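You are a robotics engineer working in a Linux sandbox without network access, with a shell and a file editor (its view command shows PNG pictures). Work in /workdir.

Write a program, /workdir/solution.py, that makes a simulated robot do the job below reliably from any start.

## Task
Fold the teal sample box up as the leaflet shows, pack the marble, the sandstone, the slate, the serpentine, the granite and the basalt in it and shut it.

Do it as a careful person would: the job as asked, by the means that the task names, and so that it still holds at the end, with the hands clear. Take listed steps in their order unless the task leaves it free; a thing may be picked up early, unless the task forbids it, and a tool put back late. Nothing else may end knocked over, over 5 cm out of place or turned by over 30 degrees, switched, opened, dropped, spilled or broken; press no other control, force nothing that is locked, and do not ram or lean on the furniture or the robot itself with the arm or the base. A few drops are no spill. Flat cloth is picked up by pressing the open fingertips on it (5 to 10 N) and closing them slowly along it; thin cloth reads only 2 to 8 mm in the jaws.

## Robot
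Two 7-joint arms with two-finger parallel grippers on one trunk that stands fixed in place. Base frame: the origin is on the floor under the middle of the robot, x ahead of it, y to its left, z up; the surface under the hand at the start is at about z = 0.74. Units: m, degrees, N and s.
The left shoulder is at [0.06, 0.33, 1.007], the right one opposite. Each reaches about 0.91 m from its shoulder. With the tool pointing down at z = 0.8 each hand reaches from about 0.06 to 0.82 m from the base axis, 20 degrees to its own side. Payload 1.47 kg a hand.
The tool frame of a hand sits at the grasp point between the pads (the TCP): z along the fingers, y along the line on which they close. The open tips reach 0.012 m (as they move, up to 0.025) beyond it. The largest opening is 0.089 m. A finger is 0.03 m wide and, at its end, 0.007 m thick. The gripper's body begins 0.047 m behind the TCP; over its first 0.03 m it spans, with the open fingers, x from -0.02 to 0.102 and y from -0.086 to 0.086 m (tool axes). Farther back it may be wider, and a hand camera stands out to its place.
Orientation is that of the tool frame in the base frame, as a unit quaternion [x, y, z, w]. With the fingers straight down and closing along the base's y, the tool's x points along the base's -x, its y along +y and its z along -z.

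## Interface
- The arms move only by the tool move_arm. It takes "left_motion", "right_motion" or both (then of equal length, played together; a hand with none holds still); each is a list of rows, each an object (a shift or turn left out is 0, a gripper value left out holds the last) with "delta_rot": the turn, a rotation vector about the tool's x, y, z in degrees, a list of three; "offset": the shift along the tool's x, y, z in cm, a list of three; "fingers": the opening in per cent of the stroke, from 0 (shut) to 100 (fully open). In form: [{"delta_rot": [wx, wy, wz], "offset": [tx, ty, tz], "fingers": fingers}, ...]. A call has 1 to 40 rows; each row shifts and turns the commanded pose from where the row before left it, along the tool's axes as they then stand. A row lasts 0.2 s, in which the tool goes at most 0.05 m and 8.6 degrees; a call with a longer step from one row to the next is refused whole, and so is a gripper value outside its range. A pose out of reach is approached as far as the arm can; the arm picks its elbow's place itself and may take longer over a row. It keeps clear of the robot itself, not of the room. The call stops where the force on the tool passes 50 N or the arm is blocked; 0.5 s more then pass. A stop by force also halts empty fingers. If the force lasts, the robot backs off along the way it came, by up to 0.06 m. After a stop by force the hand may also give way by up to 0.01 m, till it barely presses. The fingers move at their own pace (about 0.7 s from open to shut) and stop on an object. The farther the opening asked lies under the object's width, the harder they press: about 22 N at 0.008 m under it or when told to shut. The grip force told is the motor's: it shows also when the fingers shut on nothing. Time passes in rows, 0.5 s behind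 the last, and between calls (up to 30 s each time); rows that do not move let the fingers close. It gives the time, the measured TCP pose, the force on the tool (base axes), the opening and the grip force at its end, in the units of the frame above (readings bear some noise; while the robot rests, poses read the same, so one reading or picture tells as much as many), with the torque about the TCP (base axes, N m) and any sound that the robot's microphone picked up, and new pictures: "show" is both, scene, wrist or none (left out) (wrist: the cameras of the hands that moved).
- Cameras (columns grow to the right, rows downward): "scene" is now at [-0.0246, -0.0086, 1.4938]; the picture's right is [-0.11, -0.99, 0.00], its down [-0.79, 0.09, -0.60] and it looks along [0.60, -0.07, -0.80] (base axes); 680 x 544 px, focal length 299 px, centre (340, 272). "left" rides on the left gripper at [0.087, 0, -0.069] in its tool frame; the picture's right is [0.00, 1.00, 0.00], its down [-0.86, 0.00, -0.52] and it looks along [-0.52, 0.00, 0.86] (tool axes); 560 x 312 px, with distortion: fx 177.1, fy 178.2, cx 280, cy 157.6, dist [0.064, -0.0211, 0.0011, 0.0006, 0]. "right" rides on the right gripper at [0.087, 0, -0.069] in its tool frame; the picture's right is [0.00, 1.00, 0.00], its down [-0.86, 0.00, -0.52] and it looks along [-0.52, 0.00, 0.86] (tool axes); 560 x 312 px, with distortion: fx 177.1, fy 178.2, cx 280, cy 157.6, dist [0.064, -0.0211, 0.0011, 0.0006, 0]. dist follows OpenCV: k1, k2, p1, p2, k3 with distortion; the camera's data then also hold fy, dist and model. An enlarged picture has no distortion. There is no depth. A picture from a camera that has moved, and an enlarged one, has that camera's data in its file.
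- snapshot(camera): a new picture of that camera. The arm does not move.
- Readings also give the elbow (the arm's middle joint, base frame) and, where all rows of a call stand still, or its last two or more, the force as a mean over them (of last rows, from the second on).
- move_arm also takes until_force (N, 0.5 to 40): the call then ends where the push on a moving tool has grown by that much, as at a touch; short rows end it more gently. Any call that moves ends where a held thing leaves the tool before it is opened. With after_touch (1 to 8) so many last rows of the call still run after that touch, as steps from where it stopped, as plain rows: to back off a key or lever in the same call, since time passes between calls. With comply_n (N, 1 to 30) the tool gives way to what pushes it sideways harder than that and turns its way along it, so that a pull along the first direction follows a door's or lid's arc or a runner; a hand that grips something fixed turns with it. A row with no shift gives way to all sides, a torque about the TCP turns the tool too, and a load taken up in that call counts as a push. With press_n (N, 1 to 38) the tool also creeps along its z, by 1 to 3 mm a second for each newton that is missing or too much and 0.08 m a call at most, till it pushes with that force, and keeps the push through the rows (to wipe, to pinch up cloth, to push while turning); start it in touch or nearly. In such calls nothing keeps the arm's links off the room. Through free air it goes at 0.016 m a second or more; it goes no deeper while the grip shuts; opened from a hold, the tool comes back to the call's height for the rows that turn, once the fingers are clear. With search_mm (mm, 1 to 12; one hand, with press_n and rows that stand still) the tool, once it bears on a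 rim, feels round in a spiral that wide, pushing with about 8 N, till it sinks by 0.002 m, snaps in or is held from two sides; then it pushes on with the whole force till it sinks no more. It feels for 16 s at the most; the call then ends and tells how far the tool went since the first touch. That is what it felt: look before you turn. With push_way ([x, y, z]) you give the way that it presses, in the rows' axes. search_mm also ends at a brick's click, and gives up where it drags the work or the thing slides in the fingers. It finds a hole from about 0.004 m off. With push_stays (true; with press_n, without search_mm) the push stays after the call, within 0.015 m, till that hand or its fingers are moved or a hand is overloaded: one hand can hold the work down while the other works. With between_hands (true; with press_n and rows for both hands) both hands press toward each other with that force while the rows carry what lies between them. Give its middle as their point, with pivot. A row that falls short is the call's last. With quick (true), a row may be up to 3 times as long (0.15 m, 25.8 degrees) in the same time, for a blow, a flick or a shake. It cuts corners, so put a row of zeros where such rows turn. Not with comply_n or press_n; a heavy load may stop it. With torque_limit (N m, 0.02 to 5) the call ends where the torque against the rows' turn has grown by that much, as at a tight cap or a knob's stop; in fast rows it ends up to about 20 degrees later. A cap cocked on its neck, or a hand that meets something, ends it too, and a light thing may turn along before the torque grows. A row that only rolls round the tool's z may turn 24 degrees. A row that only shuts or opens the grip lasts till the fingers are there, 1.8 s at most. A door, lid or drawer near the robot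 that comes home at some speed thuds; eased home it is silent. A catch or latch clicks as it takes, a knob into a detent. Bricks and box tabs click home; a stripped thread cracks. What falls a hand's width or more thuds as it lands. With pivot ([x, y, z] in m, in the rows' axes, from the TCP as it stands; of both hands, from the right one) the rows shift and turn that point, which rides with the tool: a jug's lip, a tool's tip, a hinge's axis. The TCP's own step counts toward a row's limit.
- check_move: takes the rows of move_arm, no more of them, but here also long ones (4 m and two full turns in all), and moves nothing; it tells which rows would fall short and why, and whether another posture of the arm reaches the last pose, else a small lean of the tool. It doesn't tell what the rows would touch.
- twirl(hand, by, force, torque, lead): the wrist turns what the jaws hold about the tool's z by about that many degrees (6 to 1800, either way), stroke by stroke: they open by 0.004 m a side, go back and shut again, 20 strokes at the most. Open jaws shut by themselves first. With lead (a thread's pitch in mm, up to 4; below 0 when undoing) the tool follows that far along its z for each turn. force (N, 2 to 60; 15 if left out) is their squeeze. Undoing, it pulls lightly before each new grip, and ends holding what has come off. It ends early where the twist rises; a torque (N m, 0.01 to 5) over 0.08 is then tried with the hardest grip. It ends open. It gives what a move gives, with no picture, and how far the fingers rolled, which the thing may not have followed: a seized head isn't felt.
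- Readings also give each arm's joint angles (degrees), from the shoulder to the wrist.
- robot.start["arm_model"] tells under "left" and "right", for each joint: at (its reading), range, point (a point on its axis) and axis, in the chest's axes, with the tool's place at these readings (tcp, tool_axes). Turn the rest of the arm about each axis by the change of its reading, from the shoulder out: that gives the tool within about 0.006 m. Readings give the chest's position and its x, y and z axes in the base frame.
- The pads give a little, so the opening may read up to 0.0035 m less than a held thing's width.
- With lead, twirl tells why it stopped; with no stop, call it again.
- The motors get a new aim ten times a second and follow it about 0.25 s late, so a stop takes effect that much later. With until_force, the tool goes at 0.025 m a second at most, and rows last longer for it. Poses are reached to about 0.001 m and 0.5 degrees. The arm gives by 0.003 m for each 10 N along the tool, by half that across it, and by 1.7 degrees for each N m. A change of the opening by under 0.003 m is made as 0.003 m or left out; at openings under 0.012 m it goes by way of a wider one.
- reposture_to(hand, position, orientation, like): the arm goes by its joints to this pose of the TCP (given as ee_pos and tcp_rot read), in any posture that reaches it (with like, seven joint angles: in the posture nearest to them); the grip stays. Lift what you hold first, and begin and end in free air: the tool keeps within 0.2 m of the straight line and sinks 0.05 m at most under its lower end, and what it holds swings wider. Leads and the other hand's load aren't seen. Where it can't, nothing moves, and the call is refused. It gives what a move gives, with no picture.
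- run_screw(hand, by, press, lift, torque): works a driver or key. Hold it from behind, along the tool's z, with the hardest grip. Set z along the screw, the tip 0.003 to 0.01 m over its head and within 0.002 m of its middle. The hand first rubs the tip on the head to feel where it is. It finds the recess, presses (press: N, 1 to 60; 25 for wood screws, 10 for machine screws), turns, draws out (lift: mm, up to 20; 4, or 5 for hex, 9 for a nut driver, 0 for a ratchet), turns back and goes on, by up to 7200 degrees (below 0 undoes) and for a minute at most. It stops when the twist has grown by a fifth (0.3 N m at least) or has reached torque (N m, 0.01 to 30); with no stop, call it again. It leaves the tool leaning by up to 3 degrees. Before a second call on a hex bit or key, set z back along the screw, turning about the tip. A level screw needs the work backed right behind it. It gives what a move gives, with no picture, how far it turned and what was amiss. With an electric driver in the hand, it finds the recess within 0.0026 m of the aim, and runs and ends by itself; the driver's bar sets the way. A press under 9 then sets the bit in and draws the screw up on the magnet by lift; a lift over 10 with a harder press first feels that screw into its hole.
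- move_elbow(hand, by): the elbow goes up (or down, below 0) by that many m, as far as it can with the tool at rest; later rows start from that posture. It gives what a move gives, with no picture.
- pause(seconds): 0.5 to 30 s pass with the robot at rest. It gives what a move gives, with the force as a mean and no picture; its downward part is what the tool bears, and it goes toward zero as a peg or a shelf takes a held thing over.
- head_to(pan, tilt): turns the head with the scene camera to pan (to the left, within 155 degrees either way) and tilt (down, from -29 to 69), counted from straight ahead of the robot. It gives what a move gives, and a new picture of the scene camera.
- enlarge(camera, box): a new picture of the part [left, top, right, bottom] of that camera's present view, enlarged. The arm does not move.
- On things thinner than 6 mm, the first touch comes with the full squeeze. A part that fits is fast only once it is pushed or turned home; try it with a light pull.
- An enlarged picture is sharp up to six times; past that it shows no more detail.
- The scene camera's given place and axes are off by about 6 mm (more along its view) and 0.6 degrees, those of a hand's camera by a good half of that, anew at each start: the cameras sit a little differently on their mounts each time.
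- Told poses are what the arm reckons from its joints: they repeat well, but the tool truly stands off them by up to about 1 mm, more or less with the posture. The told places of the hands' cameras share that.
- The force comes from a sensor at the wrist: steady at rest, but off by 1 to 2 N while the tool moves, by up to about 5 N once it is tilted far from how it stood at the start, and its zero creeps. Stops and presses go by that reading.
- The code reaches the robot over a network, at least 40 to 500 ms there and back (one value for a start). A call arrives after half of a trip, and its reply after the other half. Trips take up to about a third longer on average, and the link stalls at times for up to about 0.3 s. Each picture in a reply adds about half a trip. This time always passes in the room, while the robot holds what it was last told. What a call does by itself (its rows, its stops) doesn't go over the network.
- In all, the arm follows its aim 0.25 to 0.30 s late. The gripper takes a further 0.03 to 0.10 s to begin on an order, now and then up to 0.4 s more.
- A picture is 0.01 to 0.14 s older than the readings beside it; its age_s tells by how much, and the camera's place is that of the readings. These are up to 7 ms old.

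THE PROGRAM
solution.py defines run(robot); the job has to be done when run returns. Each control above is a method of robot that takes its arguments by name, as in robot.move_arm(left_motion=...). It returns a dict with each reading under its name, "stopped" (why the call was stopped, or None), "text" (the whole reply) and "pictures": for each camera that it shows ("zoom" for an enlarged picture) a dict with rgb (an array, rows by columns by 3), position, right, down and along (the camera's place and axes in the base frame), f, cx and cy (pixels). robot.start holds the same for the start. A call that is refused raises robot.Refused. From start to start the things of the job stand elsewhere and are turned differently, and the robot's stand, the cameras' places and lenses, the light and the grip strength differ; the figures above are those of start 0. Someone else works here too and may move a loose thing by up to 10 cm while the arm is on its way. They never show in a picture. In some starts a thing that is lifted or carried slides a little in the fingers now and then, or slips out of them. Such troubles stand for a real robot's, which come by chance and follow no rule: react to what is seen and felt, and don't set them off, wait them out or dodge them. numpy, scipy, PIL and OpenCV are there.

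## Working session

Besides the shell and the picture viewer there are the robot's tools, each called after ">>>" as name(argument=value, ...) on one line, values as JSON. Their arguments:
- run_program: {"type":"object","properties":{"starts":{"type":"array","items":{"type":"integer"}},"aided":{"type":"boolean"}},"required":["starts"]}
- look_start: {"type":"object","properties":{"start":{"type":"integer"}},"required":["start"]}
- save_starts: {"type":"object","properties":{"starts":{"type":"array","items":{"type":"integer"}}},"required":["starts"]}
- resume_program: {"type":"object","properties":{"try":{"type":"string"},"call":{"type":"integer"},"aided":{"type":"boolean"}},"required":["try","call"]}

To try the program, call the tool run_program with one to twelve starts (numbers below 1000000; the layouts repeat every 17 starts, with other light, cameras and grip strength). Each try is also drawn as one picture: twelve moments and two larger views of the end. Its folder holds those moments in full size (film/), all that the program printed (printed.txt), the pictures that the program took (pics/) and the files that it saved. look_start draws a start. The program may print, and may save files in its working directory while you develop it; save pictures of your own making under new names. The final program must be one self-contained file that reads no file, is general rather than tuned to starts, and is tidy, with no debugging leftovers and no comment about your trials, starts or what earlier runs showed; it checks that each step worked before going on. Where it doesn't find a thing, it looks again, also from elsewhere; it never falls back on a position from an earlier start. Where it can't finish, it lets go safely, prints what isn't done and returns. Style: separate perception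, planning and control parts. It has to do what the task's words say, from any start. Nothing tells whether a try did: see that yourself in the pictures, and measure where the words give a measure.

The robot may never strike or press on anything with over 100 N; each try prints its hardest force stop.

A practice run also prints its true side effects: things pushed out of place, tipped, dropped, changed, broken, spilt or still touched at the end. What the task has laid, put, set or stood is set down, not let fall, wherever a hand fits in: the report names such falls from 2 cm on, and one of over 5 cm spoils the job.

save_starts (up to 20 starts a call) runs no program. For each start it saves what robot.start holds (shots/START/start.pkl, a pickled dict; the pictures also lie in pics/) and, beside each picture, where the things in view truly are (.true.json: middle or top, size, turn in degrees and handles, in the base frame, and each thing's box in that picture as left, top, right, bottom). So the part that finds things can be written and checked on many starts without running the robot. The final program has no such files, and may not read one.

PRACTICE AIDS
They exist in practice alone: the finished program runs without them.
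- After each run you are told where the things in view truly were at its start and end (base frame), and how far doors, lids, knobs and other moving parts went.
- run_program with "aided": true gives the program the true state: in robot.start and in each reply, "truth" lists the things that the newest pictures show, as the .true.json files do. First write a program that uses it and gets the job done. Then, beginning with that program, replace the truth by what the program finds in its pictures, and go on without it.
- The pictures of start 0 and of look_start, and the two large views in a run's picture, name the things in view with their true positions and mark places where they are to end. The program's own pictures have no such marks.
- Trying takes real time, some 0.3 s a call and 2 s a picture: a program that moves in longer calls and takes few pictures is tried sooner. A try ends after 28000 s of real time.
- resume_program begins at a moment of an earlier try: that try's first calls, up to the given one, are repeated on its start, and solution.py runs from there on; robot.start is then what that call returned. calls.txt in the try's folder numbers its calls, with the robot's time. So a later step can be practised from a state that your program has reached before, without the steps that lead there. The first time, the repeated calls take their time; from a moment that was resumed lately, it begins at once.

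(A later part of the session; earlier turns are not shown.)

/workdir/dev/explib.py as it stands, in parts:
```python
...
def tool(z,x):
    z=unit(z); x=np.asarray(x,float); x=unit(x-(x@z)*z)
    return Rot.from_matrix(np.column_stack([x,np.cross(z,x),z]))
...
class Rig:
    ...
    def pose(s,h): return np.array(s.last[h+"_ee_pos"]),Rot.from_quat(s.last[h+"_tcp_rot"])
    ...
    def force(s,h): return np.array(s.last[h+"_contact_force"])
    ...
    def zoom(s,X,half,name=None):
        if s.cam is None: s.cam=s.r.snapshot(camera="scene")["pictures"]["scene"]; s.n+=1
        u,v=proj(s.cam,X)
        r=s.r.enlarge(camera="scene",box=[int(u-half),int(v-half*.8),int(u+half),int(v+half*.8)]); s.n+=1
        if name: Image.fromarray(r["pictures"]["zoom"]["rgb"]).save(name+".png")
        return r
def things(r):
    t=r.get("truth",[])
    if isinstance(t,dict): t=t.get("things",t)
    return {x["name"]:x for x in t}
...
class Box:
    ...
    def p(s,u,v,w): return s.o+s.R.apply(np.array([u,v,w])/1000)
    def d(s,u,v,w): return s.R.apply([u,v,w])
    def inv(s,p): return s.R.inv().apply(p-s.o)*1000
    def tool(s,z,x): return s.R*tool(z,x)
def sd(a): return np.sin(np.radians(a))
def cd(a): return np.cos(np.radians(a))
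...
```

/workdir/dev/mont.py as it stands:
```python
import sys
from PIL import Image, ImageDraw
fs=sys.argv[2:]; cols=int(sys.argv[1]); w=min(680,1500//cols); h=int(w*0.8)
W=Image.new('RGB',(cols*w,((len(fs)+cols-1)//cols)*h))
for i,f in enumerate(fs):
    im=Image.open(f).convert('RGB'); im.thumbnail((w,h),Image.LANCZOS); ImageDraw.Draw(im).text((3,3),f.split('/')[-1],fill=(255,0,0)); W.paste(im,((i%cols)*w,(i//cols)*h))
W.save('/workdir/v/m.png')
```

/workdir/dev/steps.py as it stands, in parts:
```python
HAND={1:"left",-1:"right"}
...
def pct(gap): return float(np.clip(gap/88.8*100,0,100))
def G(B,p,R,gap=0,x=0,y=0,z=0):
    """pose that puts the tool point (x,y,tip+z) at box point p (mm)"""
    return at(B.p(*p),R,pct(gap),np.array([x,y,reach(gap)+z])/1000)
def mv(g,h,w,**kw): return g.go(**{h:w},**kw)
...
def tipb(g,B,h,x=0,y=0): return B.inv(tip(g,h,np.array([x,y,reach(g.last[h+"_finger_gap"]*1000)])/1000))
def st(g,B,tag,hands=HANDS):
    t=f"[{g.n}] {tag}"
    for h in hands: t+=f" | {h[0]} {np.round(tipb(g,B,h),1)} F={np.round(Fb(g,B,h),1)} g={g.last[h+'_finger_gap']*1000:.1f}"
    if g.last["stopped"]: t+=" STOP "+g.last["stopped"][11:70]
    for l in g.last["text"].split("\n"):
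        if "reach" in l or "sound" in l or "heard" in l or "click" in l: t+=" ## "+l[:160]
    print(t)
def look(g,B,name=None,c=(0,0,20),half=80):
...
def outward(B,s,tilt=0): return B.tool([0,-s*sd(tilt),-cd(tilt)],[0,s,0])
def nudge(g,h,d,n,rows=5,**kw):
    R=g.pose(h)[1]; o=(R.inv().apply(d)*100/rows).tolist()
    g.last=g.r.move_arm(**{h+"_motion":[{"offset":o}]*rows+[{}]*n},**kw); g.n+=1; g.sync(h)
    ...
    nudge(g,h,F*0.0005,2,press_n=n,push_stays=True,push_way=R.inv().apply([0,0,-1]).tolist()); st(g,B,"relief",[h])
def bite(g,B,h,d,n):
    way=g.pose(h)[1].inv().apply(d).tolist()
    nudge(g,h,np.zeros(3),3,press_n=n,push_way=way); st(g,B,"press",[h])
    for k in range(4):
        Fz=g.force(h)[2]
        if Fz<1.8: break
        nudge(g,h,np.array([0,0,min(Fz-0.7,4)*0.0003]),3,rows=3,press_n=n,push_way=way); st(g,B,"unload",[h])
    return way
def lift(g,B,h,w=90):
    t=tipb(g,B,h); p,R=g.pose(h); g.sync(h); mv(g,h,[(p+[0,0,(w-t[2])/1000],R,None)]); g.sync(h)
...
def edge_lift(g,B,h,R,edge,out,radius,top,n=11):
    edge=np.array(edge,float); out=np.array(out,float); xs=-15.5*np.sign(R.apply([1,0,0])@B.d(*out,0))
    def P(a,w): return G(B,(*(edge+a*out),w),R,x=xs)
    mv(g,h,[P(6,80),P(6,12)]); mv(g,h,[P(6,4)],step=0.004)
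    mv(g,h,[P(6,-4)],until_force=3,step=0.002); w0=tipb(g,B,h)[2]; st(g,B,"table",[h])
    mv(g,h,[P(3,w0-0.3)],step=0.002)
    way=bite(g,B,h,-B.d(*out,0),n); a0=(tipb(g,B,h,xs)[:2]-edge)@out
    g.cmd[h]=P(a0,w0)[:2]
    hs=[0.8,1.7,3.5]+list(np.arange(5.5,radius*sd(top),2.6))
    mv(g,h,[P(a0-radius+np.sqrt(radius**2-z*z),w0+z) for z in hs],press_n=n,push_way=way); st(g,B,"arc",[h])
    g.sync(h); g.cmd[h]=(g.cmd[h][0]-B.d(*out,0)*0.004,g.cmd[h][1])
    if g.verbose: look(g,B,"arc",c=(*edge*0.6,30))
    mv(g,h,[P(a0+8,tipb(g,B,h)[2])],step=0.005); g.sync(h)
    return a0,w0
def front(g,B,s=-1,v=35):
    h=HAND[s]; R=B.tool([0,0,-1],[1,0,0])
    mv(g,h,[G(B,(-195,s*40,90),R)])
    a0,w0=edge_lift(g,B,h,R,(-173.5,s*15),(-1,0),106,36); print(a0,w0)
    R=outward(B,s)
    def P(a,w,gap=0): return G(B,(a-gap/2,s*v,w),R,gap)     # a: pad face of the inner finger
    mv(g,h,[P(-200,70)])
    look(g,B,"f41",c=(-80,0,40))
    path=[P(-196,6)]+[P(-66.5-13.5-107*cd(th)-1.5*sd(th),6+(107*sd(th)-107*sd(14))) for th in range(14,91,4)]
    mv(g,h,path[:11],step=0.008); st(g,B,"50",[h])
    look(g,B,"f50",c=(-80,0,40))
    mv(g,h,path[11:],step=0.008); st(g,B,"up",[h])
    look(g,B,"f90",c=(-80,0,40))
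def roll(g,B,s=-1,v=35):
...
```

>>> resume_program(try="014_start0", call=49, aided=true)

```text
start 0: the program ran to its end; ended at 171 s after 20 calls; force stops 0; side effects: samplebox is still touched; picture: runs/016_start0/film.png
truly, at the start (base frame, m): teal sample box middle [0.529, -0.088, 0.741], turned -84.0 degrees; marble middle [0.521, 0.16, 0.75], turned -40.0 degrees; teal sample box inside top [0.531, -0.088, 0.743], turned -84.0 degrees; sandstone middle [0.584, -0.371, 0.75], turned -15.0 degrees; slate middle [0.697, -0.277, 0.75], turned 101.0 degrees; serpentine middle [0.545, 0.295, 0.75], turned 49.0 degrees; granite middle [0.441, 0.14, 0.75], turned 69.0 degrees; basalt middle [0.435, -0.288, 0.75], turned -105.0 degrees; teal sample box left front ear middle [0.422, 0.038, 0.741], turned to -0.0 degrees (shut 90.0, open 0.0); teal sample box left side middle [0.514, 0.048, 0.741], turned to 0.0 degrees (shut 90.0, open 0.0); teal sample box right side middle [0.545, -0.224, 0.741], turned to 0.0 degrees (shut 90.0, open 0.0); teal sample box right back ear middle [0.636, -0.214, 0.741], turned to 0.0 degrees (shut 90.0, open 0.0); teal sample box right front ear middle [0.453, -0.234, 0.741], turned to -0.0 degrees (shut 90.0, open 0.0); teal sample box left back ear middle [0.605, 0.059, 0.741], turned to 0.0 degrees (shut 90.0, open 0.0); teal sample box front wall middle [0.438, -0.098, 0.741], turned to -0.0 degrees (shut 90.0, open 0.0); teal sample box wall top middle [0.409, -0.102, 0.741], turned to -0.0 degrees (shut 90.0, open 0.0)
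truly, at the end (base frame, m): teal sample box middle [0.549, -0.093, 0.741], turned -82.0 degrees; marble middle [0.521, 0.16, 0.75], turned -40.0 degrees; teal sample box inside top [0.551, -0.093, 0.743], turned -82.0 degrees; sandstone middle [0.584, -0.371, 0.75], turned -15.0 degrees; slate middle [0.697, -0.277, 0.75], turned 101.0 degrees; serpentine middle [0.545, 0.295, 0.75], turned 49.0 degrees; granite middle [0.441, 0.14, 0.75], turned 69.0 degrees; basalt middle [0.435, -0.288, 0.75], turned -105.0 degrees; teal sample box left side middle [0.533, 0.025, 0.766], turned to 72.3 degrees (shut 90.0, open 0.0); teal sample box left back ear middle [0.624, 0.038, 0.766], turned to -1.0 degrees (shut 90.0, open 0.0); teal sample box back wall middle [0.64, -0.081, 0.741], turned to 0.1 degrees (shut 90.0, open 0.0); teal sample box right front ear middle [0.497, -0.192, 0.774], turned to 87.5 degrees (shut 90.0, open 0.0); teal sample box left front ear middle [0.476, -0.01, 0.775], turned to 93.8 degrees (shut 90.0, open 0.0); teal sample box front wall middle [0.457, -0.105, 0.742], turned to 0.7 degrees (shut 90.0, open 0.0); teal sample box wall top middle [0.429, -0.109, 0.742], turned to -0.7 degrees (shut 90.0, open 0.0); teal sample box inner wall middle [0.401, -0.113, 0.742], turned to -0.7 degrees (shut 90.0, open 0.0)
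truly, parts that move: teal sample box left front ear turns from 90 (shut) to 0 (open) degrees: -0 at the start, -0 to 93.8 on the way, 93.8 at the end; teal sample box left side turns from 90 (shut) to 0 (open) degrees: 0 at the start, 0 to 72.4 on the way, 72.3 at the end; teal sample box right side turns from 90 (shut) to 0 (open) degrees: 0 at the start, 0 to 73.2 on the way, 73.2 at the end; teal sample box right back ear turns from 90 (shut) to 0 (open) degrees: 0 at the start, 0 to 0 on the way, 0 at the end; teal sample box right front ear turns from 90 (shut) to 0 (open) degrees: -0 at the start, -0 to 87.5 on the way, 87.5 at the end; teal sample box left back ear turns from 90 (shut) to 0 (open) degrees: 0 at the start, -1 to 0 on the way, -1 at the end; teal sample box front wall turns from 90 (shut) to 0 (open) degrees: -0 at the start, -0 to 0.7 on the way, 0.7 at the end; teal sample box wall top turns from 90 (shut) to 0 (open) degrees: -0 at the start, -0.7 to -0 on the way, -0.7 at the end
[4] table | r [-193.8  -15.     0. ] F=[-0.4 -0.2 -0.2] g=0.0 STOP row 4 (right hand): the force on the tool changed by as muc
[6] press | r [-187.3  -14.9   -0.1] F=[-10.6  -0.1   7.8] g=0.0
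[7] unload | r [-186.9  -15.1    0. ] F=[-10.9   0.3   5.9] g=0.0
[8] unload | r [-185.8  -16.1    0.2] F=[-10.5  -0.9   2.1] g=0.0
[9] unload | r [-185.4  -16.3    0.2] F=[-10.1  -1.9   2.1] g=0.0
[10] unload | r [-185.1  -16.6    0.1] F=[-11.9  -1.7   3. ] g=0.0
[11] arc | r [-149.6  -15.    62.5] F=[-0.7  0.2 -0.4] g=0.0
   T: Lside=72.4 Lbear=-1.0 inner wall=-0.7 wall top=-0.7 bwall=0.1 Lfear=93.8 fwall=0.7 Rfear=87.5 lid=-0.1 box=[0.549, -0.093, 0.741] -82.0 tilt 0
-3.943464500438722 0.04136013499789204
   T: Lside=72.4 Lbear=-1.0 bwall=0.1 Lfear=93.8 inner wall=-0.7 wall top=-0.7 fwall=0.7 Rfear=87.5 lid=-0.1 box=[0.549, -0.093, 0.741] -82.0 tilt 0
[17] 50 | r [-150.9  -42.7   61.8] F=[-0.5 -0.5 -0.2] g=0.0
   T: Lside=72.3 Lbear=-1.0 bwall=0.1 inner wall=-0.7 Lfear=93.8 wall top=-0.7 fwall=0.7 Rfear=87.5 lid=-0.1 box=[0.549, -0.093, 0.741] -82.0 tilt 0
[19] up | r [-82.3 -42.9  86.6] F=[-0.7 -0.5 -0.2] g=0.0
   T: Lside=72.3 Lbear=-1.0 Rfear=87.5 bwall=0.1 Lfear=93.8 fwall=0.7 wall top=-0.7 inner wall=-0.7 Rside=73.2 box=[0.549, -0.093, 0.741] -82.0 tilt 0
```

```bash
cd /workdir; grep -n "table\|press\|arc\|T:" runs/014_start0/printed.txt | cut -c1-200 | head -20; cat > dev/e10.py <<'E'
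def main(g):
    B=Box([0.546,-0.093],6.8); h="right"; R=B.tool([0,0,-1],[1,0,0]); xs=15.5
    def P(a,w): return G(B,(-173.5-a,-15,w),R,x=xs)
    mv(g,h,[G(B,(-195,-40,90),R)])
    mv(g,h,[P(6,80),P(6,12)]); mv(g,h,[P(6,4)],step=0.004)
    mv(g,h,[P(6,-4)],until_force=3,step=0.002); w0=tipb(g,B,h)[2]; st(g,B,"table",[h])
    mv(g,h,[P(3,w0-0.3)],step=0.002); st(g,B,"near",[h])
    def ang():
        T=things(g.zoom(B.p(-150,0,0),40))
        print("     ",[T.get("teal sample box "+k,{}).get("now") for k in ("front wall","wall top","inner wall")],T.get("teal sample box",{}).get("centre"))
    ang()
    way=R.inv().apply(B.d(1,0,0)).tolist()
    nudge(g,h,np.zeros(3),3,press_n=9,push_way=way,push_stays=True); st(g,B,"press",[h]); ang()
    for k in range(8):
        nudge(g,h,np.array([0,0,0.0015]),0,rows=1,press_n=9,push_way=way,push_stays=True); st(g,B,"up",[h]); ang()
E
cat dev/explib.py dev/kin.py dev/steps.py dev/e10.py > solution.py
```

```text
5:   T: Rside=72.9; Lfront ear=93.9; front wall=0.0; back wall=0.1; Rback ear=-2.4; Rfront ear=-2.3; Lside=72.4; wall top=-0.0; box=[0.538, -0.09, 0.741] -84.0 tilt 0
10:   T: Lside=72.4; Rfront ear=87.5; Lback ear=-1.0; back wall=0.1; Lfront ear=93.8; Rside=73.2; front wall=0.0; wall top=-0.0; box=[0.546, -0.093, 0.741] -83.0 tilt 0
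11:[23] table | r [-187.2  -44.7   -0.2] F=[-0.5 -0.3  0. ] g=0.0 STOP row 4 (right hand): the force on the tool changed by as muc
13:[25] press | r [-181.   -45.1   -0.3] F=[-8.6  0.2  7.1] g=0.0
14:[26] arc | r [-142.9  -46.    63.6] F=[-0.3 -0.4 -0.1] g=0.0
15:   T: Lside=72.4; Lback ear=-1.0; back wall=0.1; Lfront ear=93.8; inner wall=-0.4; wall top=-0.3; Rfront ear=87.5; front wall=0.3; box=[0.547, -0.093, 0.741] -83.0 tilt 0
16:   T: Lside=72.4; Lback ear=-1.0; back wall=0.1; Lfront ear=93.8; inner wall=-0.4; wall top=-0.3; front wall=0.3; Rfront ear=87.5; box=[0.547, -0.093, 0.741] -83.0 tilt 0
19:   T: Lside=72.4; Lback ear=-1.0; Rfront ear=87.5; back wall=0.1; Lfront ear=93.8; front wall=0.3; wall top=-0.3; inner wall=-0.4; box=[0.547, -0.093, 0.741] -83.0 tilt 0
21:   T: Lside=72.4; Lback ear=-1.0; Rfront ear=87.5; back wall=0.1; Lfront ear=93.8; front wall=0.3; Rside=73.2; wall top=-0.3; box=[0.547, -0.093, 0.741] -83.0 tilt 0
23:   T: Lside=72.4; Rfront ear=87.5; Lback ear=-1.0; back wall=0.1; Lfront ear=93.8; front wall=0.3; Rside=73.2; wall top=-0.3; box=[0.547, -0.093, 0.741] -83.0 tilt 0
25:   T: Lside=72.4; Rfront ear=87.5; Lback ear=-1.0; back wall=0.1; Lfront ear=93.8; front wall=0.3; Rside=73.2; wall top=-0.3; box=[0.547, -0.093, 0.741] -83.0 tilt 0
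27:   T: Rfront ear=87.5; Lside=72.3; front wall=0.3; Lback ear=-1.0; back wall=0.1; Lfront ear=93.8; Rside=73.2; wall top=-0.3; box=[0.547, -0.093, 0.741] -83.0 tilt 0
29:   T: Rfront ear=87.5; Lside=72.3; front wall=0.3; Lback ear=-1.0; back wall=0.1; wall top=-0.3; Lfront ear=93.8; Rside=73.2; box=[0.547, -0.094, 0.741] -83.0 tilt 0
34:   T: Rfront ear=87.5; Lside=72.3; front wall=0.3; wall top=-0.3; Lback ear=-1.0; back wall=0.1; Lfront ear=93.8; Rside=73.2; box=[0.547, -0.094, 0.741] -83.0 tilt 0
36:   T: Lside=72.3; Lback ear=-1.0; Rfront ear=87.5; back wall=0.1; Lfront ear=93.8; front wall=0.3; Rside=73.2; wall top=-0.3; box=[0.547, -0.094, 0.741] -83.0 tilt 0
```

>>> resume_program(try="014_start0", call=49, aided=true)

```text
start 0: the program ran to its end; ended at 154 s after 25 calls; force stops 0; side effects: samplebox is still touched; samplebox inner is still touched; picture: runs/017_start0/film.png
truly, at the start (base frame, m): teal sample box middle [0.529, -0.088, 0.741], turned -84.0 degrees; marble middle [0.521, 0.16, 0.75], turned -40.0 degrees; teal sample box inside top [0.531, -0.088, 0.743], turned -84.0 degrees; sandstone middle [0.584, -0.371, 0.75], turned -15.0 degrees; slate middle [0.697, -0.277, 0.75], turned 101.0 degrees; serpentine middle [0.545, 0.295, 0.75], turned 49.0 degrees; granite middle [0.441, 0.14, 0.75], turned 69.0 degrees; basalt middle [0.435, -0.288, 0.75], turned -105.0 degrees; teal sample box left front ear middle [0.422, 0.038, 0.741], turned to -0.0 degrees (shut 90.0, open 0.0); teal sample box left side middle [0.514, 0.048, 0.741], turned to 0.0 degrees (shut 90.0, open 0.0); teal sample box right side middle [0.545, -0.224, 0.741], turned to 0.0 degrees (shut 90.0, open 0.0); teal sample box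 right back ear middle [0.636, -0.214, 0.741], turned to 0.0 degrees (shut 90.0, open 0.0); teal sample box right front ear middle [0.453, -0.234, 0.741], turned to -0.0 degrees (shut 90.0, open 0.0); teal sample box left back ear middle [0.605, 0.059, 0.741], turned to 0.0 degrees (shut 90.0, open 0.0); teal sample box front wall middle [0.438, -0.098, 0.741], turned to -0.0 degrees (shut 90.0, open 0.0); teal sample box wall top middle [0.409, -0.102, 0.741], turned to -0.0 degrees (shut 90.0, open 0.0)
truly, at the end (base frame, m): teal sample box middle [0.549, -0.093, 0.741], turned -82.0 degrees; marble middle [0.521, 0.16, 0.75], turned -40.0 degrees; teal sample box inside top [0.55, -0.093, 0.743], turned -82.0 degrees; sandstone middle [0.584, -0.371, 0.75], turned -15.0 degrees; slate middle [0.697, -0.277, 0.75], turned 101.0 degrees; serpentine middle [0.545, 0.295, 0.75], turned 49.0 degrees; granite middle [0.441, 0.14, 0.75], turned 69.0 degrees; basalt middle [0.435, -0.288, 0.75], turned -105.0 degrees; teal sample box inner wall middle [0.401, -0.113, 0.748], turned to 1.2 degrees (shut 90.0, open 0.0); teal sample box left side middle [0.533, 0.025, 0.766], turned to 72.4 degrees (shut 90.0, open 0.0); teal sample box wall top middle [0.429, -0.109, 0.745], turned to 1.5 degrees (shut 90.0, open 0.0); teal sample box left back ear middle [0.624, 0.038, 0.766], turned to -1.0 degrees (shut 90.0, open 0.0); teal sample box back wall middle [0.64, -0.081, 0.741], turned to 0.1 degrees (shut 90.0, open 0.0); teal sample box left front ear middle [0.476, -0.011, 0.775], turned to 93.8 degrees (shut 90.0, open 0.0); teal sample box front wall middle [0.457, -0.105, 0.743], turned to 3.2 degrees (shut 90.0, open 0.0); teal sample box right front ear middle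 [0.497, -0.192, 0.774], turned to 87.5 degrees (shut 90.0, open 0.0)
truly, parts that move: teal sample box left front ear turns from 90 (shut) to 0 (open) degrees: -0 at the start, -0 to 93.8 on the way, 93.8 at the end; teal sample box left side turns from 90 (shut) to 0 (open) degrees: 0 at the start, 0 to 72.4 on the way, 72.4 at the end; teal sample box right side turns from 90 (shut) to 0 (open) degrees: 0 at the start, 0 to 73.2 on the way, 73.2 at the end; teal sample box right back ear turns from 90 (shut) to 0 (open) degrees: 0 at the start, 0 to 0 on the way, 0 at the end; teal sample box right front ear turns from 90 (shut) to 0 (open) degrees: -0 at the start, -0 to 87.5 on the way, 87.5 at the end; teal sample box left back ear turns from 90 (shut) to 0 (open) degrees: 0 at the start, -1 to 0 on the way, -1 at the end; teal sample box front wall turns from 90 (shut) to 0 (open) degrees: -0 at the start, -0 to 3.2 on the way, 3.2 at the end; teal sample box wall top turns from 90 (shut) to 0 (open) degrees: -0 at the start, -0 to 1.5 on the way, 1.5 at the end
[4] table | r [-193.8  -15.     0. ] F=[-0.4 -0.2 -0.2] g=0.0 STOP row 4 (right hand): the force on the tool changed by as muc
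[5] near | r [-192.1  -15.3   -0.4] F=[-1.9 -0.2  2.2] g=0.0
      [0.0, -0.0, -0.0] [0.546, -0.093, 0.741]
[8] press | r [-187.4  -14.8   -0.2] F=[-8.9 -0.8  6.9] g=0.0
      [-0.0, -0.0, -0.0] [0.546, -0.093, 0.741]
[10] up | r [-187.4  -14.8   -0.1] F=[-6.9  0.2  1.6] g=0.0
      [-0.0, -0.0, -0.0] [0.546, -0.093, 0.741]
[12] up | r [-186.6  -15.7    0. ] F=[-7.  -0.1 -0.1] g=0.0
      [0.0, -0.0, -0.0] [0.547, -0.093, 0.741]
[14] up | r [-186.2  -16.     1.4] F=[-7.7 -0.6 -0.2] g=0.0
      [0.7, -0.0, -0.0] [0.547, -0.093, 0.741]
[16] up | r [-185.7  -16.7    2.2] F=[-9.  -1.7 -0.3] g=0.0
      [1.1, 0.1, -0.0] [0.548, -0.093, 0.741]
[18] up | r [-185.2  -16.8    3.9] F=[-7.5 -2.1 -0.7] g=0.0
      [1.8, 0.4, 0.2] [0.548, -0.093, 0.741]
[20] up | r [-185.   -16.8    5.3] F=[-7.6 -2.1 -0.5] g=0.0
      [2.3, 0.7, 0.4] [0.548, -0.093, 0.741]
[22] up | r [-184.7  -16.9    6.9] F=[-7.7 -2.2 -0.5] g=0.0
      [2.8, 1.1, 0.8] [0.548, -0.093, 0.741]
[24] up | r [-184.5  -17.1    8.6] F=[-7.9 -2.5 -0.4] g=0.0
      [3.2, 1.5, 1.2] [0.549, -0.093, 0.741]
```

```bash
cd /workdir; python3 - <<'E'
s=open('dev/steps.py').read()
i=s.index("def bite("); j=s.index("def lift(")
s=s[:i]+'''def bite(g,B,h,d,n):
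    way=g.pose(h)[1].inv().apply(d).tolist()
    nudge(g,h,np.zeros(3),2,press_n=n,push_way=way,push_stays=True); st(g,B,"press",[h])
    return way
'''+s[j:]
s=s.replace("hs=[0.8,1.7,3.5]+list(np.arange(5.5,radius*sd(top),2.6))","hs=[0.7,1.4,2.1,2.8,3.6,4.6,6]+list(np.arange(8,radius*sd(top),2.6))")
s=s.replace("(-1,0),106,36)","(-1,0),106,36,n=8)")
open('dev/steps.py','w').write(s)
E
cat > dev/e10.py <<'E'
def main(g):
    B=Box([0.546,-0.093],6.8)
    front(g,B,v=42)
    if g.force("right")[0]>-1: return
    roll(g,B,v=42)
E
cat dev/explib.py dev/kin.py dev/steps.py dev/e10.py > solution.py
```

```text
(no output)
```

>>> resume_program(try="014_start0", call=49, aided=true)

```text
start 0: the program ran to its end; ended at 163 s after 16 calls; force stops 0; side effects: samplebox is still touched; picture: runs/018_start0/film.png
truly, at the start (base frame, m): teal sample box middle [0.529, -0.088, 0.741], turned -84.0 degrees; marble middle [0.521, 0.16, 0.75], turned -40.0 degrees; teal sample box inside top [0.531, -0.088, 0.743], turned -84.0 degrees; sandstone middle [0.584, -0.371, 0.75], turned -15.0 degrees; slate middle [0.697, -0.277, 0.75], turned 101.0 degrees; serpentine middle [0.545, 0.295, 0.75], turned 49.0 degrees; granite middle [0.441, 0.14, 0.75], turned 69.0 degrees; basalt middle [0.435, -0.288, 0.75], turned -105.0 degrees; teal sample box left front ear middle [0.422, 0.038, 0.741], turned to -0.0 degrees (shut 90.0, open 0.0); teal sample box left side middle [0.514, 0.048, 0.741], turned to 0.0 degrees (shut 90.0, open 0.0); teal sample box right side middle [0.545, -0.224, 0.741], turned to 0.0 degrees (shut 90.0, open 0.0); teal sample box right back ear middle [0.636, -0.214, 0.741], turned to 0.0 degrees (shut 90.0, open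 0.0); teal sample box right front ear middle [0.453, -0.234, 0.741], turned to -0.0 degrees (shut 90.0, open 0.0); teal sample box left back ear middle [0.605, 0.059, 0.741], turned to 0.0 degrees (shut 90.0, open 0.0); teal sample box front wall middle [0.438, -0.098, 0.741], turned to -0.0 degrees (shut 90.0, open 0.0); teal sample box wall top middle [0.409, -0.102, 0.741], turned to -0.0 degrees (shut 90.0, open 0.0)
truly, at the end (base frame, m): teal sample box middle [0.547, -0.093, 0.741], turned -83.0 degrees; marble middle [0.521, 0.16, 0.75], turned -40.0 degrees; teal sample box inside top [0.549, -0.093, 0.743], turned -83.0 degrees; sandstone middle [0.584, -0.371, 0.75], turned -15.0 degrees; slate middle [0.697, -0.277, 0.75], turned 101.0 degrees; serpentine middle [0.545, 0.295, 0.75], turned 49.0 degrees; granite middle [0.441, 0.14, 0.75], turned 69.0 degrees; basalt middle [0.435, -0.288, 0.75], turned -105.0 degrees; teal sample box left side middle [0.532, 0.025, 0.766], turned to 72.4 degrees (shut 90.0, open 0.0); teal sample box left back ear middle [0.623, 0.037, 0.766], turned to -1.0 degrees (shut 90.0, open 0.0); teal sample box back wall middle [0.639, -0.082, 0.741], turned to 0.1 degrees (shut 90.0, open 0.0); teal sample box right front ear middle [0.495, -0.192, 0.774], turned to 87.5 degrees (shut 90.0, open 0.0); teal sample box left front ear middle [0.475, -0.01, 0.775], turned to 93.8 degrees (shut 90.0, open 0.0); teal sample box front wall middle [0.456, -0.105, 0.742], turned to 0.1 degrees (shut 90.0, open 0.0); teal sample box wall top middle [0.427, -0.109, 0.742], turned to -0.2 degrees (shut 90.0, open 0.0); teal sample box inner wall middle [0.399, -0.112, 0.742], turned to -0.2 degrees (shut 90.0, open 0.0)
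truly, parts that move: teal sample box left front ear turns from 90 (shut) to 0 (open) degrees: -0 at the start, -0 to 93.8 on the way, 93.8 at the end; teal sample box left side turns from 90 (shut) to 0 (open) degrees: 0 at the start, 0 to 72.4 on the way, 72.4 at the end; teal sample box right side turns from 90 (shut) to 0 (open) degrees: 0 at the start, 0 to 73.2 on the way, 73.2 at the end; teal sample box right back ear turns from 90 (shut) to 0 (open) degrees: 0 at the start, 0 to 0 on the way, 0 at the end; teal sample box right front ear turns from 90 (shut) to 0 (open) degrees: -0 at the start, -0 to 87.5 on the way, 87.5 at the end; teal sample box left back ear turns from 90 (shut) to 0 (open) degrees: 0 at the start, -1 to 0 on the way, -1 at the end; teal sample box front wall turns from 90 (shut) to 0 (open) degrees: -0 at the start, -0 to 0.1 on the way, 0.1 at the end; teal sample box wall top turns from 90 (shut) to 0 (open) degrees: -0 at the start, -0.2 to -0 on the way, -0.2 at the end
[4] table | r [-193.8  -15.     0. ] F=[-0.4 -0.2 -0.2] g=0.0 STOP row 4 (right hand): the force on the tool changed by as muc
[6] press | r [-187.5  -15.2   -0.2] F=[-8.9 -0.4  6.8] g=0.0
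[7] arc | r [-149.6  -14.9   59.4] F=[-0.5 -0.4 -0.3] g=0.0
   T: Lside=72.4 inner wall=-0.2 Lbear=-1.0 wall top=-0.2 bwall=0.1 Lfear=93.8 fwall=0.1 Rfear=87.5 lid=-0.1 box=[0.547, -0.093, 0.741] -83.0 tilt 0
-1.5383727027702037 0.04136013499789204
   T: Lside=72.4 Lbear=-1.0 bwall=0.1 Lfear=93.8 inner wall=-0.2 wall top=-0.2 fwall=0.1 Rfear=87.5 lid=-0.1 box=[0.547, -0.093, 0.741] -83.0 tilt 0
[13] 50 | r [-150.1  -42.9   61.8] F=[-0.5 -0.4  0. ] g=0.0
   T: Lside=72.4 Lbear=-1.0 bwall=0.1 inner wall=-0.2 Lfear=93.8 wall top=-0.2 fwall=0.1 Rfear=87.5 lid=-0.1 box=[0.547, -0.093, 0.741] -83.0 tilt 0
[15] up | r [-81.8 -43.   87.7] F=[-0.5 -0.3 -0.1] g=0.0
   T: Lside=72.4 Lbear=-1.0 bwall=0.1 Rfear=87.5 Lfear=93.8 fwall=0.1 wall top=-0.2 inner wall=-0.2 Rside=73.2 box=[0.547, -0.093, 0.741] -83.0 tilt 0
```

```bash
cd /workdir; cat > dev/e10.py <<'E'
def main(g):
    B=Box([0.546,-0.093],6.8); h="right"; R=B.tool([0,0,-1],[1,0,0]); xs=15.5
    def P(a,w): return G(B,(-173.5-a,-15,w),R,x=xs)
    mv(g,h,[G(B,(-195,-40,90),R)])
    mv(g,h,[P(6,80),P(6,12)]); mv(g,h,[P(6,4)],step=0.004)
    mv(g,h,[P(6,-4)],until_force=3,step=0.002); w0=tipb(g,B,h)[2]; st(g,B,"table",[h])
    mv(g,h,[P(3,w0-0.3)],step=0.002); st(g,B,"near",[h])
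    def ang():
        T=things(g.zoom(B.p(-130,0,0),50))
        print("     ",[T.get("teal sample box "+k,{}).get("now") for k in ("front wall","wall top","inner wall")],T.get("teal sample box",{}).get("centre"))
    way=R.inv().apply(B.d(1,0,0)).tolist()
    nudge(g,h,np.zeros(3),2,press_n=8,push_way=way,push_stays=True); st(g,B,"press",[h])
    a0=-1.5; g.cmd[h]=P(a0,w0)[:2]
    for hs in ([0.7,1.4,2.1,2.8,3.6,4.6,6],[8,10.6,13.2],[15.8,18.4,21],[23.6,26.2,28.8],[31.4,34,36.6],[39.2,41.8,44.4],[47,50,53]):
        mv(g,h,[P(a0-106+np.sqrt(106**2-z*z),w0+z) for z in hs],press_n=8,push_way=way,push_stays=True); st(g,B,"arc",[h]); ang()
E
cat dev/explib.py dev/kin.py dev/steps.py dev/e10.py > solution.py
```

```text
(no output)
```

>>> resume_program(try="014_start0", call=49, aided=true)

```text
start 0: the program ran to its end; ended at 155 s after 21 calls; force stops 0; side effects: samplebox is still touched; picture: runs/019_start0/film.png
truly, at the start (base frame, m): teal sample box middle [0.529, -0.088, 0.741], turned -84.0 degrees; marble middle [0.521, 0.16, 0.75], turned -40.0 degrees; teal sample box inside top [0.531, -0.088, 0.743], turned -84.0 degrees; sandstone middle [0.584, -0.371, 0.75], turned -15.0 degrees; slate middle [0.697, -0.277, 0.75], turned 101.0 degrees; serpentine middle [0.545, 0.295, 0.75], turned 49.0 degrees; granite middle [0.441, 0.14, 0.75], turned 69.0 degrees; basalt middle [0.435, -0.288, 0.75], turned -105.0 degrees; teal sample box left front ear middle [0.422, 0.038, 0.741], turned to -0.0 degrees (shut 90.0, open 0.0); teal sample box left side middle [0.514, 0.048, 0.741], turned to 0.0 degrees (shut 90.0, open 0.0); teal sample box right side middle [0.545, -0.224, 0.741], turned to 0.0 degrees (shut 90.0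, open 0.0); teal sample box right back ear middle [0.636, -0.214, 0.741], turned to 0.0 degrees (shut 90.0, open 0.0); teal sample box right front ear middle [0.453, -0.234, 0.741], turned to -0.0 degrees (shut 90.0, open 0.0); teal sample box left back ear middle [0.605, 0.059, 0.741], turned to 0.0 degrees (shut 90.0, open 0.0); teal sample box front wall middle [0.438, -0.098, 0.741], turned to -0.0 degrees (shut 90.0, open 0.0); teal sample box wall top middle [0.409, -0.102, 0.741], turned to -0.0 degrees (shut 90.0, open 0.0)
truly, at the end (base frame, m): teal sample box middle [0.548, -0.093, 0.741], turned -83.0 degrees; marble middle [0.521, 0.16, 0.75], turned -40.0 degrees; teal sample box inside top [0.549, -0.093, 0.743], turned -83.0 degrees; sandstone middle [0.584, -0.371, 0.75], turned -15.0 degrees; serpentine middle [0.545, 0.295, 0.75], turned 49.0 degrees; granite middle [0.441, 0.14, 0.75], turned 69.0 degrees; basalt middle [0.435, -0.288, 0.75], turned -105.0 degrees; teal sample box left side middle [0.533, 0.025, 0.766], turned to 72.4 degrees (shut 90.0, open 0.0); teal sample box inner wall middle [0.4, -0.112, 0.742], turned to 0.5 degrees (shut 90.0, open 0.0); teal sample box wall top middle [0.428, -0.109, 0.742], turned to 0.4 degrees (shut 90.0, open 0.0); teal sample box left back ear middle [0.624, 0.037, 0.766], turned to -1.0 degrees (shut 90.0, open 0.0); teal sample box back wall middle [0.639, -0.081, 0.741], turned to 0.1 degrees (shut 90.0, open 0.0); teal sample box left front ear middle [0.475, -0.01, 0.775], turned to 93.8 degrees (shut 90.0, open 0.0); teal sample box front wall middle [0.456, -0.105, 0.742], turned to 0.2 degrees (shut 90.0, open 0.0); teal sample box right front ear middle [0.495, -0.191, 0.774], turned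 to 87.5 degrees (shut 90.0, open 0.0); teal sample box lid middle [0.726, -0.07, 0.742], turned to -0.1 degrees (shut 90.0, open 0.0)
truly, parts that move: teal sample box left front ear turns from 90 (shut) to 0 (open) degrees: -0 at the start, -0 to 93.8 on the way, 93.8 at the end; teal sample box left side turns from 90 (shut) to 0 (open) degrees: 0 at the start, 0 to 72.4 on the way, 72.4 at the end; teal sample box right side turns from 90 (shut) to 0 (open) degrees: 0 at the start, 0 to 73.2 on the way, 73.2 at the end; teal sample box right back ear turns from 90 (shut) to 0 (open) degrees: 0 at the start, 0 to 0 on the way, 0 at the end; teal sample box right front ear turns from 90 (shut) to 0 (open) degrees: -0 at the start, -0 to 87.5 on the way, 87.5 at the end; teal sample box left back ear turns from 90 (shut) to 0 (open) degrees: 0 at the start, -1 to 0 on the way, -1 at the end; teal sample box front wall turns from 90 (shut) to 0 (open) degrees: -0 at the start, -0 to 11 on the way, 0.2 at the end; teal sample box wall top turns from 90 (shut) to 0 (open) degrees: -0 at the start, -0 to 7.8 on the way, 0.4 at the end
[4] table | r [-193.   -14.     0.1] F=[-0.4 -0.2 -0.2] g=0.0 STOP row 4 (right hand): the force on the tool changed by as muc
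[5] near | r [-192.2  -15.4   -0.4] F=[-0.8 -0.   1.6] g=0.0
[6] press | r [-187.5  -16.1   -0.2] F=[-8.4 -0.6  6.8] g=0.0
[7] arc | r [-186.7  -16.6    2.9] F=[-6.8 -0.5 -0.6] g=0.0
      [1.5, 0.2, -0.0] [0.547, -0.093, 0.741]
[10] arc | r [-185.6  -17.4    9.2] F=[-8.3 -1.7 -0.6] g=0.0
      [3.5, 1.7, 1.3] [0.547, -0.093, 0.741]
[12] arc | r [-184.   -17.6   18.3] F=[-7.7 -2.8  0.2] g=0.0
      [5.9, 4.1, 3.5] [0.547, -0.093, 0.741]
[14] arc | r [-182.2  -17.5   26.1] F=[-6.8 -2.6 -0.1] g=0.0
      [8.5, 6.1, 5.4] [0.548, -0.093, 0.741]
[16] arc | r [-180.   -17.5   33.2] F=[-6.2 -2.1  0. ] g=0.0
      [11.0, 7.8, 6.9] [0.548, -0.093, 0.741]
[18] arc | r [-172.6  -15.9   44.2] F=[-0.7 -0.5  0. ] g=0.0
      [0.2, 0.4, 0.5] [0.548, -0.093, 0.741]
[20] arc | r [-151.4  -15.9   52.8] F=[-0.6 -0.3 -0.3] g=0.0
      [0.2, 0.4, 0.5] [0.548, -0.093, 0.741]
```

```bash
cd /workdir
cat >> dev/steps.py <<'E'
def lean(B,t): return B.tool([sd(t),0,-cd(t)],[1,0,0.001])
def grip_side(g,B,s,u=0,t=0,w=18):
    h=HAND[s]; R=lean(B,t)
    def P(v,d,gap): return G(B,(u-d*sd(t),s*v,w+d*cd(t)),R,gap)
    mv(g,h,[P(116,70,50),P(116,40,50)]); mv(g,h,[P(116,0,50)],step=0.015)
    mv(g,h,[P(113.5,0,24),P(111.5,0,12),P(111.5,0,0),P(111.5,0,0)],step=0.003); st(g,B,"grip",[h])
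def pitch(g,B,h,pose,u,angs,rise=1.0):
    """turn about the table line at u; angle > 0 lifts the back"""
    p,R=pose; c=B.p(u,0,0); path=[]
    for a in angs:
        Q=Rot.from_rotvec(B.d(0,-1,0)*np.radians(a))
        path.append((c+Q.apply(p-c)+[0,0,rise*0.001*min(1,abs(a)/10)],Q*R,None))
    mv(g,h,path,step=0.02,ang=5)
E
cat > dev/e10.py <<'E'
def main(g):
    B=Box([0.546,-0.093],6.8)
    mv(g,"right",[G(B,(-150,-260,150),outward(B,-1))])
    lift(g,B,"left"); grip_side(g,B,1,u=0,t=-10); look(g,B,"g0")
    pose=g.cmd["left"]
    pitch(g,B,"left",pose,-66.5,range(5,31,5)); st(g,B,"p30",["left"]); b=Box(B.o,6.8); look(g,b,"g30")
    pitch(g,B,"left",pose,-66.5,range(35,61,5)); st(g,B,"p60",["left"]); look(g,b,"g60")
    pitch(g,B,"left",pose,-66.5,range(55,-1,-5)); st(g,B,"p0",["left"]); look(g,B,"g1")
E
cat dev/explib.py dev/kin.py dev/steps.py dev/e10.py > solution.py
```

```text
(no output)
```

>>> resume_program(try="014_start0", call=49, aided=true)

```text
start 0: the program ran to its end; ended at 151 s after 13 calls; force stops 0; side effects: samplebox left side is still touched; picture: runs/020_start0/film.png
truly, at the start (base frame, m): teal sample box middle [0.529, -0.088, 0.741], turned -84.0 degrees; marble middle [0.521, 0.16, 0.75], turned -40.0 degrees; teal sample box inside top [0.531, -0.088, 0.743], turned -84.0 degrees; sandstone middle [0.584, -0.371, 0.75], turned -15.0 degrees; slate middle [0.697, -0.277, 0.75], turned 101.0 degrees; serpentine middle [0.545, 0.295, 0.75], turned 49.0 degrees; granite middle [0.441, 0.14, 0.75], turned 69.0 degrees; basalt middle [0.435, -0.288, 0.75], turned -105.0 degrees; teal sample box left front ear middle [0.422, 0.038, 0.741], turned to -0.0 degrees (shut 90.0, open 0.0); teal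 sample box left side middle [0.514, 0.048, 0.741], turned to 0.0 degrees (shut 90.0, open 0.0); teal sample box right side middle [0.545, -0.224, 0.741], turned to 0.0 degrees (shut 90.0, open 0.0); teal sample box right back ear middle [0.636, -0.214, 0.741], turned to 0.0 degrees (shut 90.0, open 0.0); teal sample box right front ear middle [0.453, -0.234, 0.741], turned to -0.0 degrees (shut 90.0, open 0.0); teal sample box left back ear middle [0.605, 0.059, 0.741], turned to 0.0 degrees (shut 90.0, open 0.0); teal sample box front wall middle [0.438, -0.098, 0.741], turned to -0.0 degrees (shut 90.0, open 0.0); teal sample box wall top middle [0.409, -0.102, 0.741], turned to -0.0 degrees (shut 90.0, open 0.0)
truly, at the end (base frame, m): teal sample box middle [0.546, -0.095, 0.744], turned -83.0 degrees; marble middle [0.521, 0.16, 0.75], turned -40.0 degrees; teal sample box inside top [0.547, -0.095, 0.745], turned -83.0 degrees; sandstone middle [0.584, -0.371, 0.75], turned -15.0 degrees; slate middle [0.697, -0.277, 0.75], turned 101.0 degrees; serpentine middle [0.545, 0.295, 0.75], turned 49.0 degrees; granite middle [0.441, 0.14, 0.75], turned 69.0 degrees; basalt middle [0.435, -0.288, 0.75], turned -105.0 degrees; teal sample box left side middle [0.534, 0.016, 0.769], turned to 89.5 degrees (shut 90.0, open 0.0); teal sample box left front ear middle [0.476, -0.021, 0.772], turned to 92.5 degrees (shut 90.0, open 0.0); teal sample box left back ear middle [0.625, 0.027, 0.766], turned to -1.0 degrees (shut 90.0, open 0.0); teal sample box back wall middle [0.637, -0.085, 0.741], turned to 2.0 degrees (shut 90.0, open 0.0); teal sample box front wall middle [0.457, -0.106, 0.758], turned to 25.2 degrees (shut 90.0, open 0.0); teal sample box wall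 top middle [0.431, -0.109, 0.771], turned to 1.3 degrees (shut 90.0, open 0.0); teal sample box left lid wing middle [0.712, 0.051, 0.742], turned to 0.0 degrees (shut 90.0, open 0.0); teal sample box inner wall middle [0.407, -0.111, 0.785], turned to 1.0 degrees (shut 90.0, open 0.0)
truly, parts that move: teal sample box left front ear turns from 90 (shut) to 0 (open) degrees: -0 at the start, -0 to 93.8 on the way, 92.5 at the end; teal sample box left side turns from 90 (shut) to 0 (open) degrees: 0 at the start, 0 to 89.8 on the way, 89.5 at the end; teal sample box right side turns from 90 (shut) to 0 (open) degrees: 0 at the start, 0 to 73.2 on the way, 73.2 at the end; teal sample box right back ear turns from 90 (shut) to 0 (open) degrees: 0 at the start, 0 to 0 on the way, 0 at the end; teal sample box right front ear turns from 90 (shut) to 0 (open) degrees: -0 at the start, -0 to 87.5 on the way, 87.5 at the end; teal sample box left back ear turns from 90 (shut) to 0 (open) degrees: 0 at the start, -1 to 0 on the way, -1 at the end; teal sample box front wall turns from 90 (shut) to 0 (open) degrees: -0 at the start, -0 to 55 on the way, 25.2 at the end; teal sample box wall top turns from 90 (shut) to 0 (open) degrees: -0 at the start, -0 to 2.7 on the way, 1.3 at the end
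[5] grip | l [  0.5 110.6  19.5] F=[-0.9 -0.4  1.6] g=2.9
   T: Lside=89.8 Lfear=93.8 Lbear=-1.0 bwall=0.0 fwall=0.0 wall top=-0.0 Llid wing=0.0 inner wall=-0.0 box=[0.546, -0.094, 0.741] -83.0 tilt 0
[8] p30 | l [-18.5 111.   51.9] F=[0.6 0.2 2.8] g=2.9
   T: Lside=89.5 Lfear=93.2 Lbear=-1.0 bwall=-1.3 fwall=24.0 wall top=2.7 Llid wing=0.0 inner wall=1.0 box=[0.536, -0.097, 0.775] -83.0 tilt 28
[10] p60 | l [-49.3 111.5  68.7] F=[ 0.7 -0.1  2.9] g=3.2
   T: Lside=88.9 Lfear=92.6 Lbear=-1.0 fwall=55.0 bwall=-1.3 wall top=1.5 inner wall=1.0 Llid wing=0.0 box=[0.513, -0.099, 0.798] -82.0 tilt 56
[12] p0 | l [  1.4 111.   21.7] F=[-1.4  1.3  5.7] g=2.9
   T: Lside=89.5 Lfear=92.5 Lbear=-1.0 bwall=2.0 fwall=25.2 wall top=1.3 Llid wing=0.0 inner wall=1.0 box=[0.546, -0.095, 0.744] -83.0 tilt 2
```

```bash
cd /workdir; python3 dev/mont.py 2 runs/020_start0/g0.png runs/020_start0/g30.png runs/020_start0/g60.png runs/020_start0/g1.png; tail -3 runs/020_start0/calls.txt
```

```text
60 147.0 s enlarge
61 150.7 s move_arm
62 151.0 s enlarge
```

View /workdir/v/m.png

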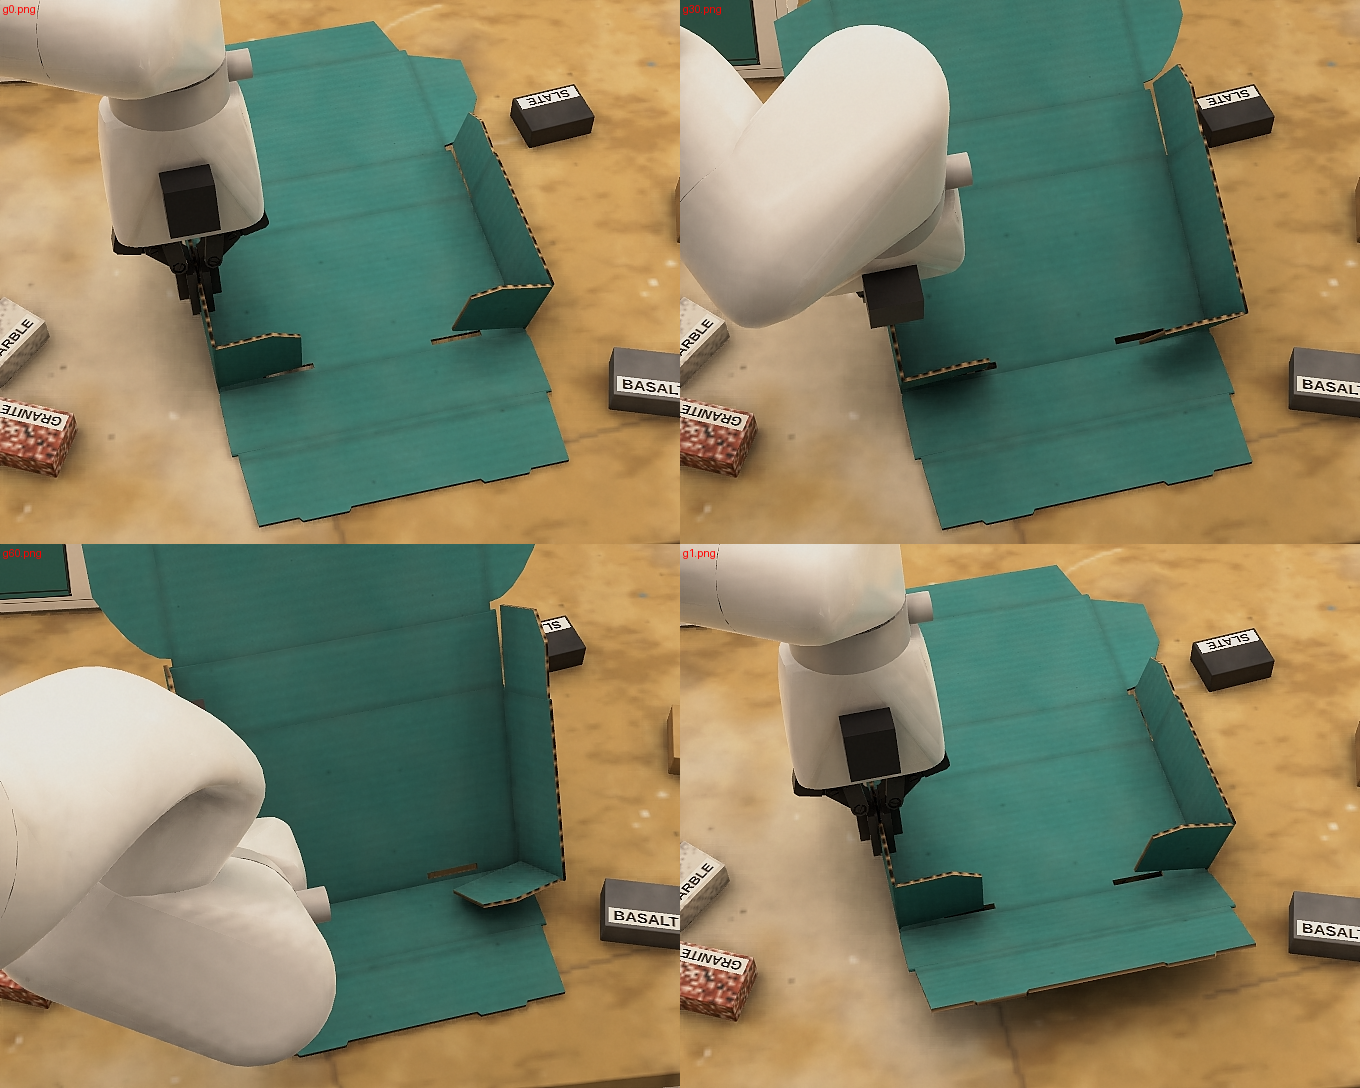

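```bash
cd /workdir; cat >> dev/steps.py <<'E'
def regrip(g,B,s,u=0,w=18,t=0):
    h=HAND[s]; R=lean(B,t)
    def P(v,gap): return G(B,(u,s*v,w),R,gap)
    mv(g,h,[(None,None,pct(14))]*2); mv(g,h,[P(111.5,14),P(111.5,0),P(111.5,0),P(111.5,0)],step=0.003); st(g,B,"regrip",[h])
def raise_front(g,B,s=-1,v=20,t0=24):
    h=HAND[s]; R=outward(B,s)
    def P(a,w,gap=0): return G(B,(a-gap/2,s*v,w),R,gap)     # a: pad face of the inner finger
    mv(g,h,[P(-192,120),P(-192,25)])
    path=[P(-66.5-13.5-107*cd(th)-1.5*sd(th),107*sd(th)-19) for th in range(t0,91,4)]
    mv(g,h,path[:8],step=0.008); st(g,B,"50")
    look(g,B,"f50",c=(-80,0,40))
    mv(g,h,path[8:],step=0.008); st(g,B,"up")
    look(g,B,"f90",c=(-80,0,40))
E
cat > dev/e10.py <<'E'
def main(g):
    B=Box([0.546,-0.094],6.8)
    regrip(g,B,1); look(g,B)
    raise_front(g,B); roll(g,B,v=20)
E
cat dev/explib.py dev/kin.py dev/steps.py dev/e10.py > solution.py
```

```text
(no output)
```

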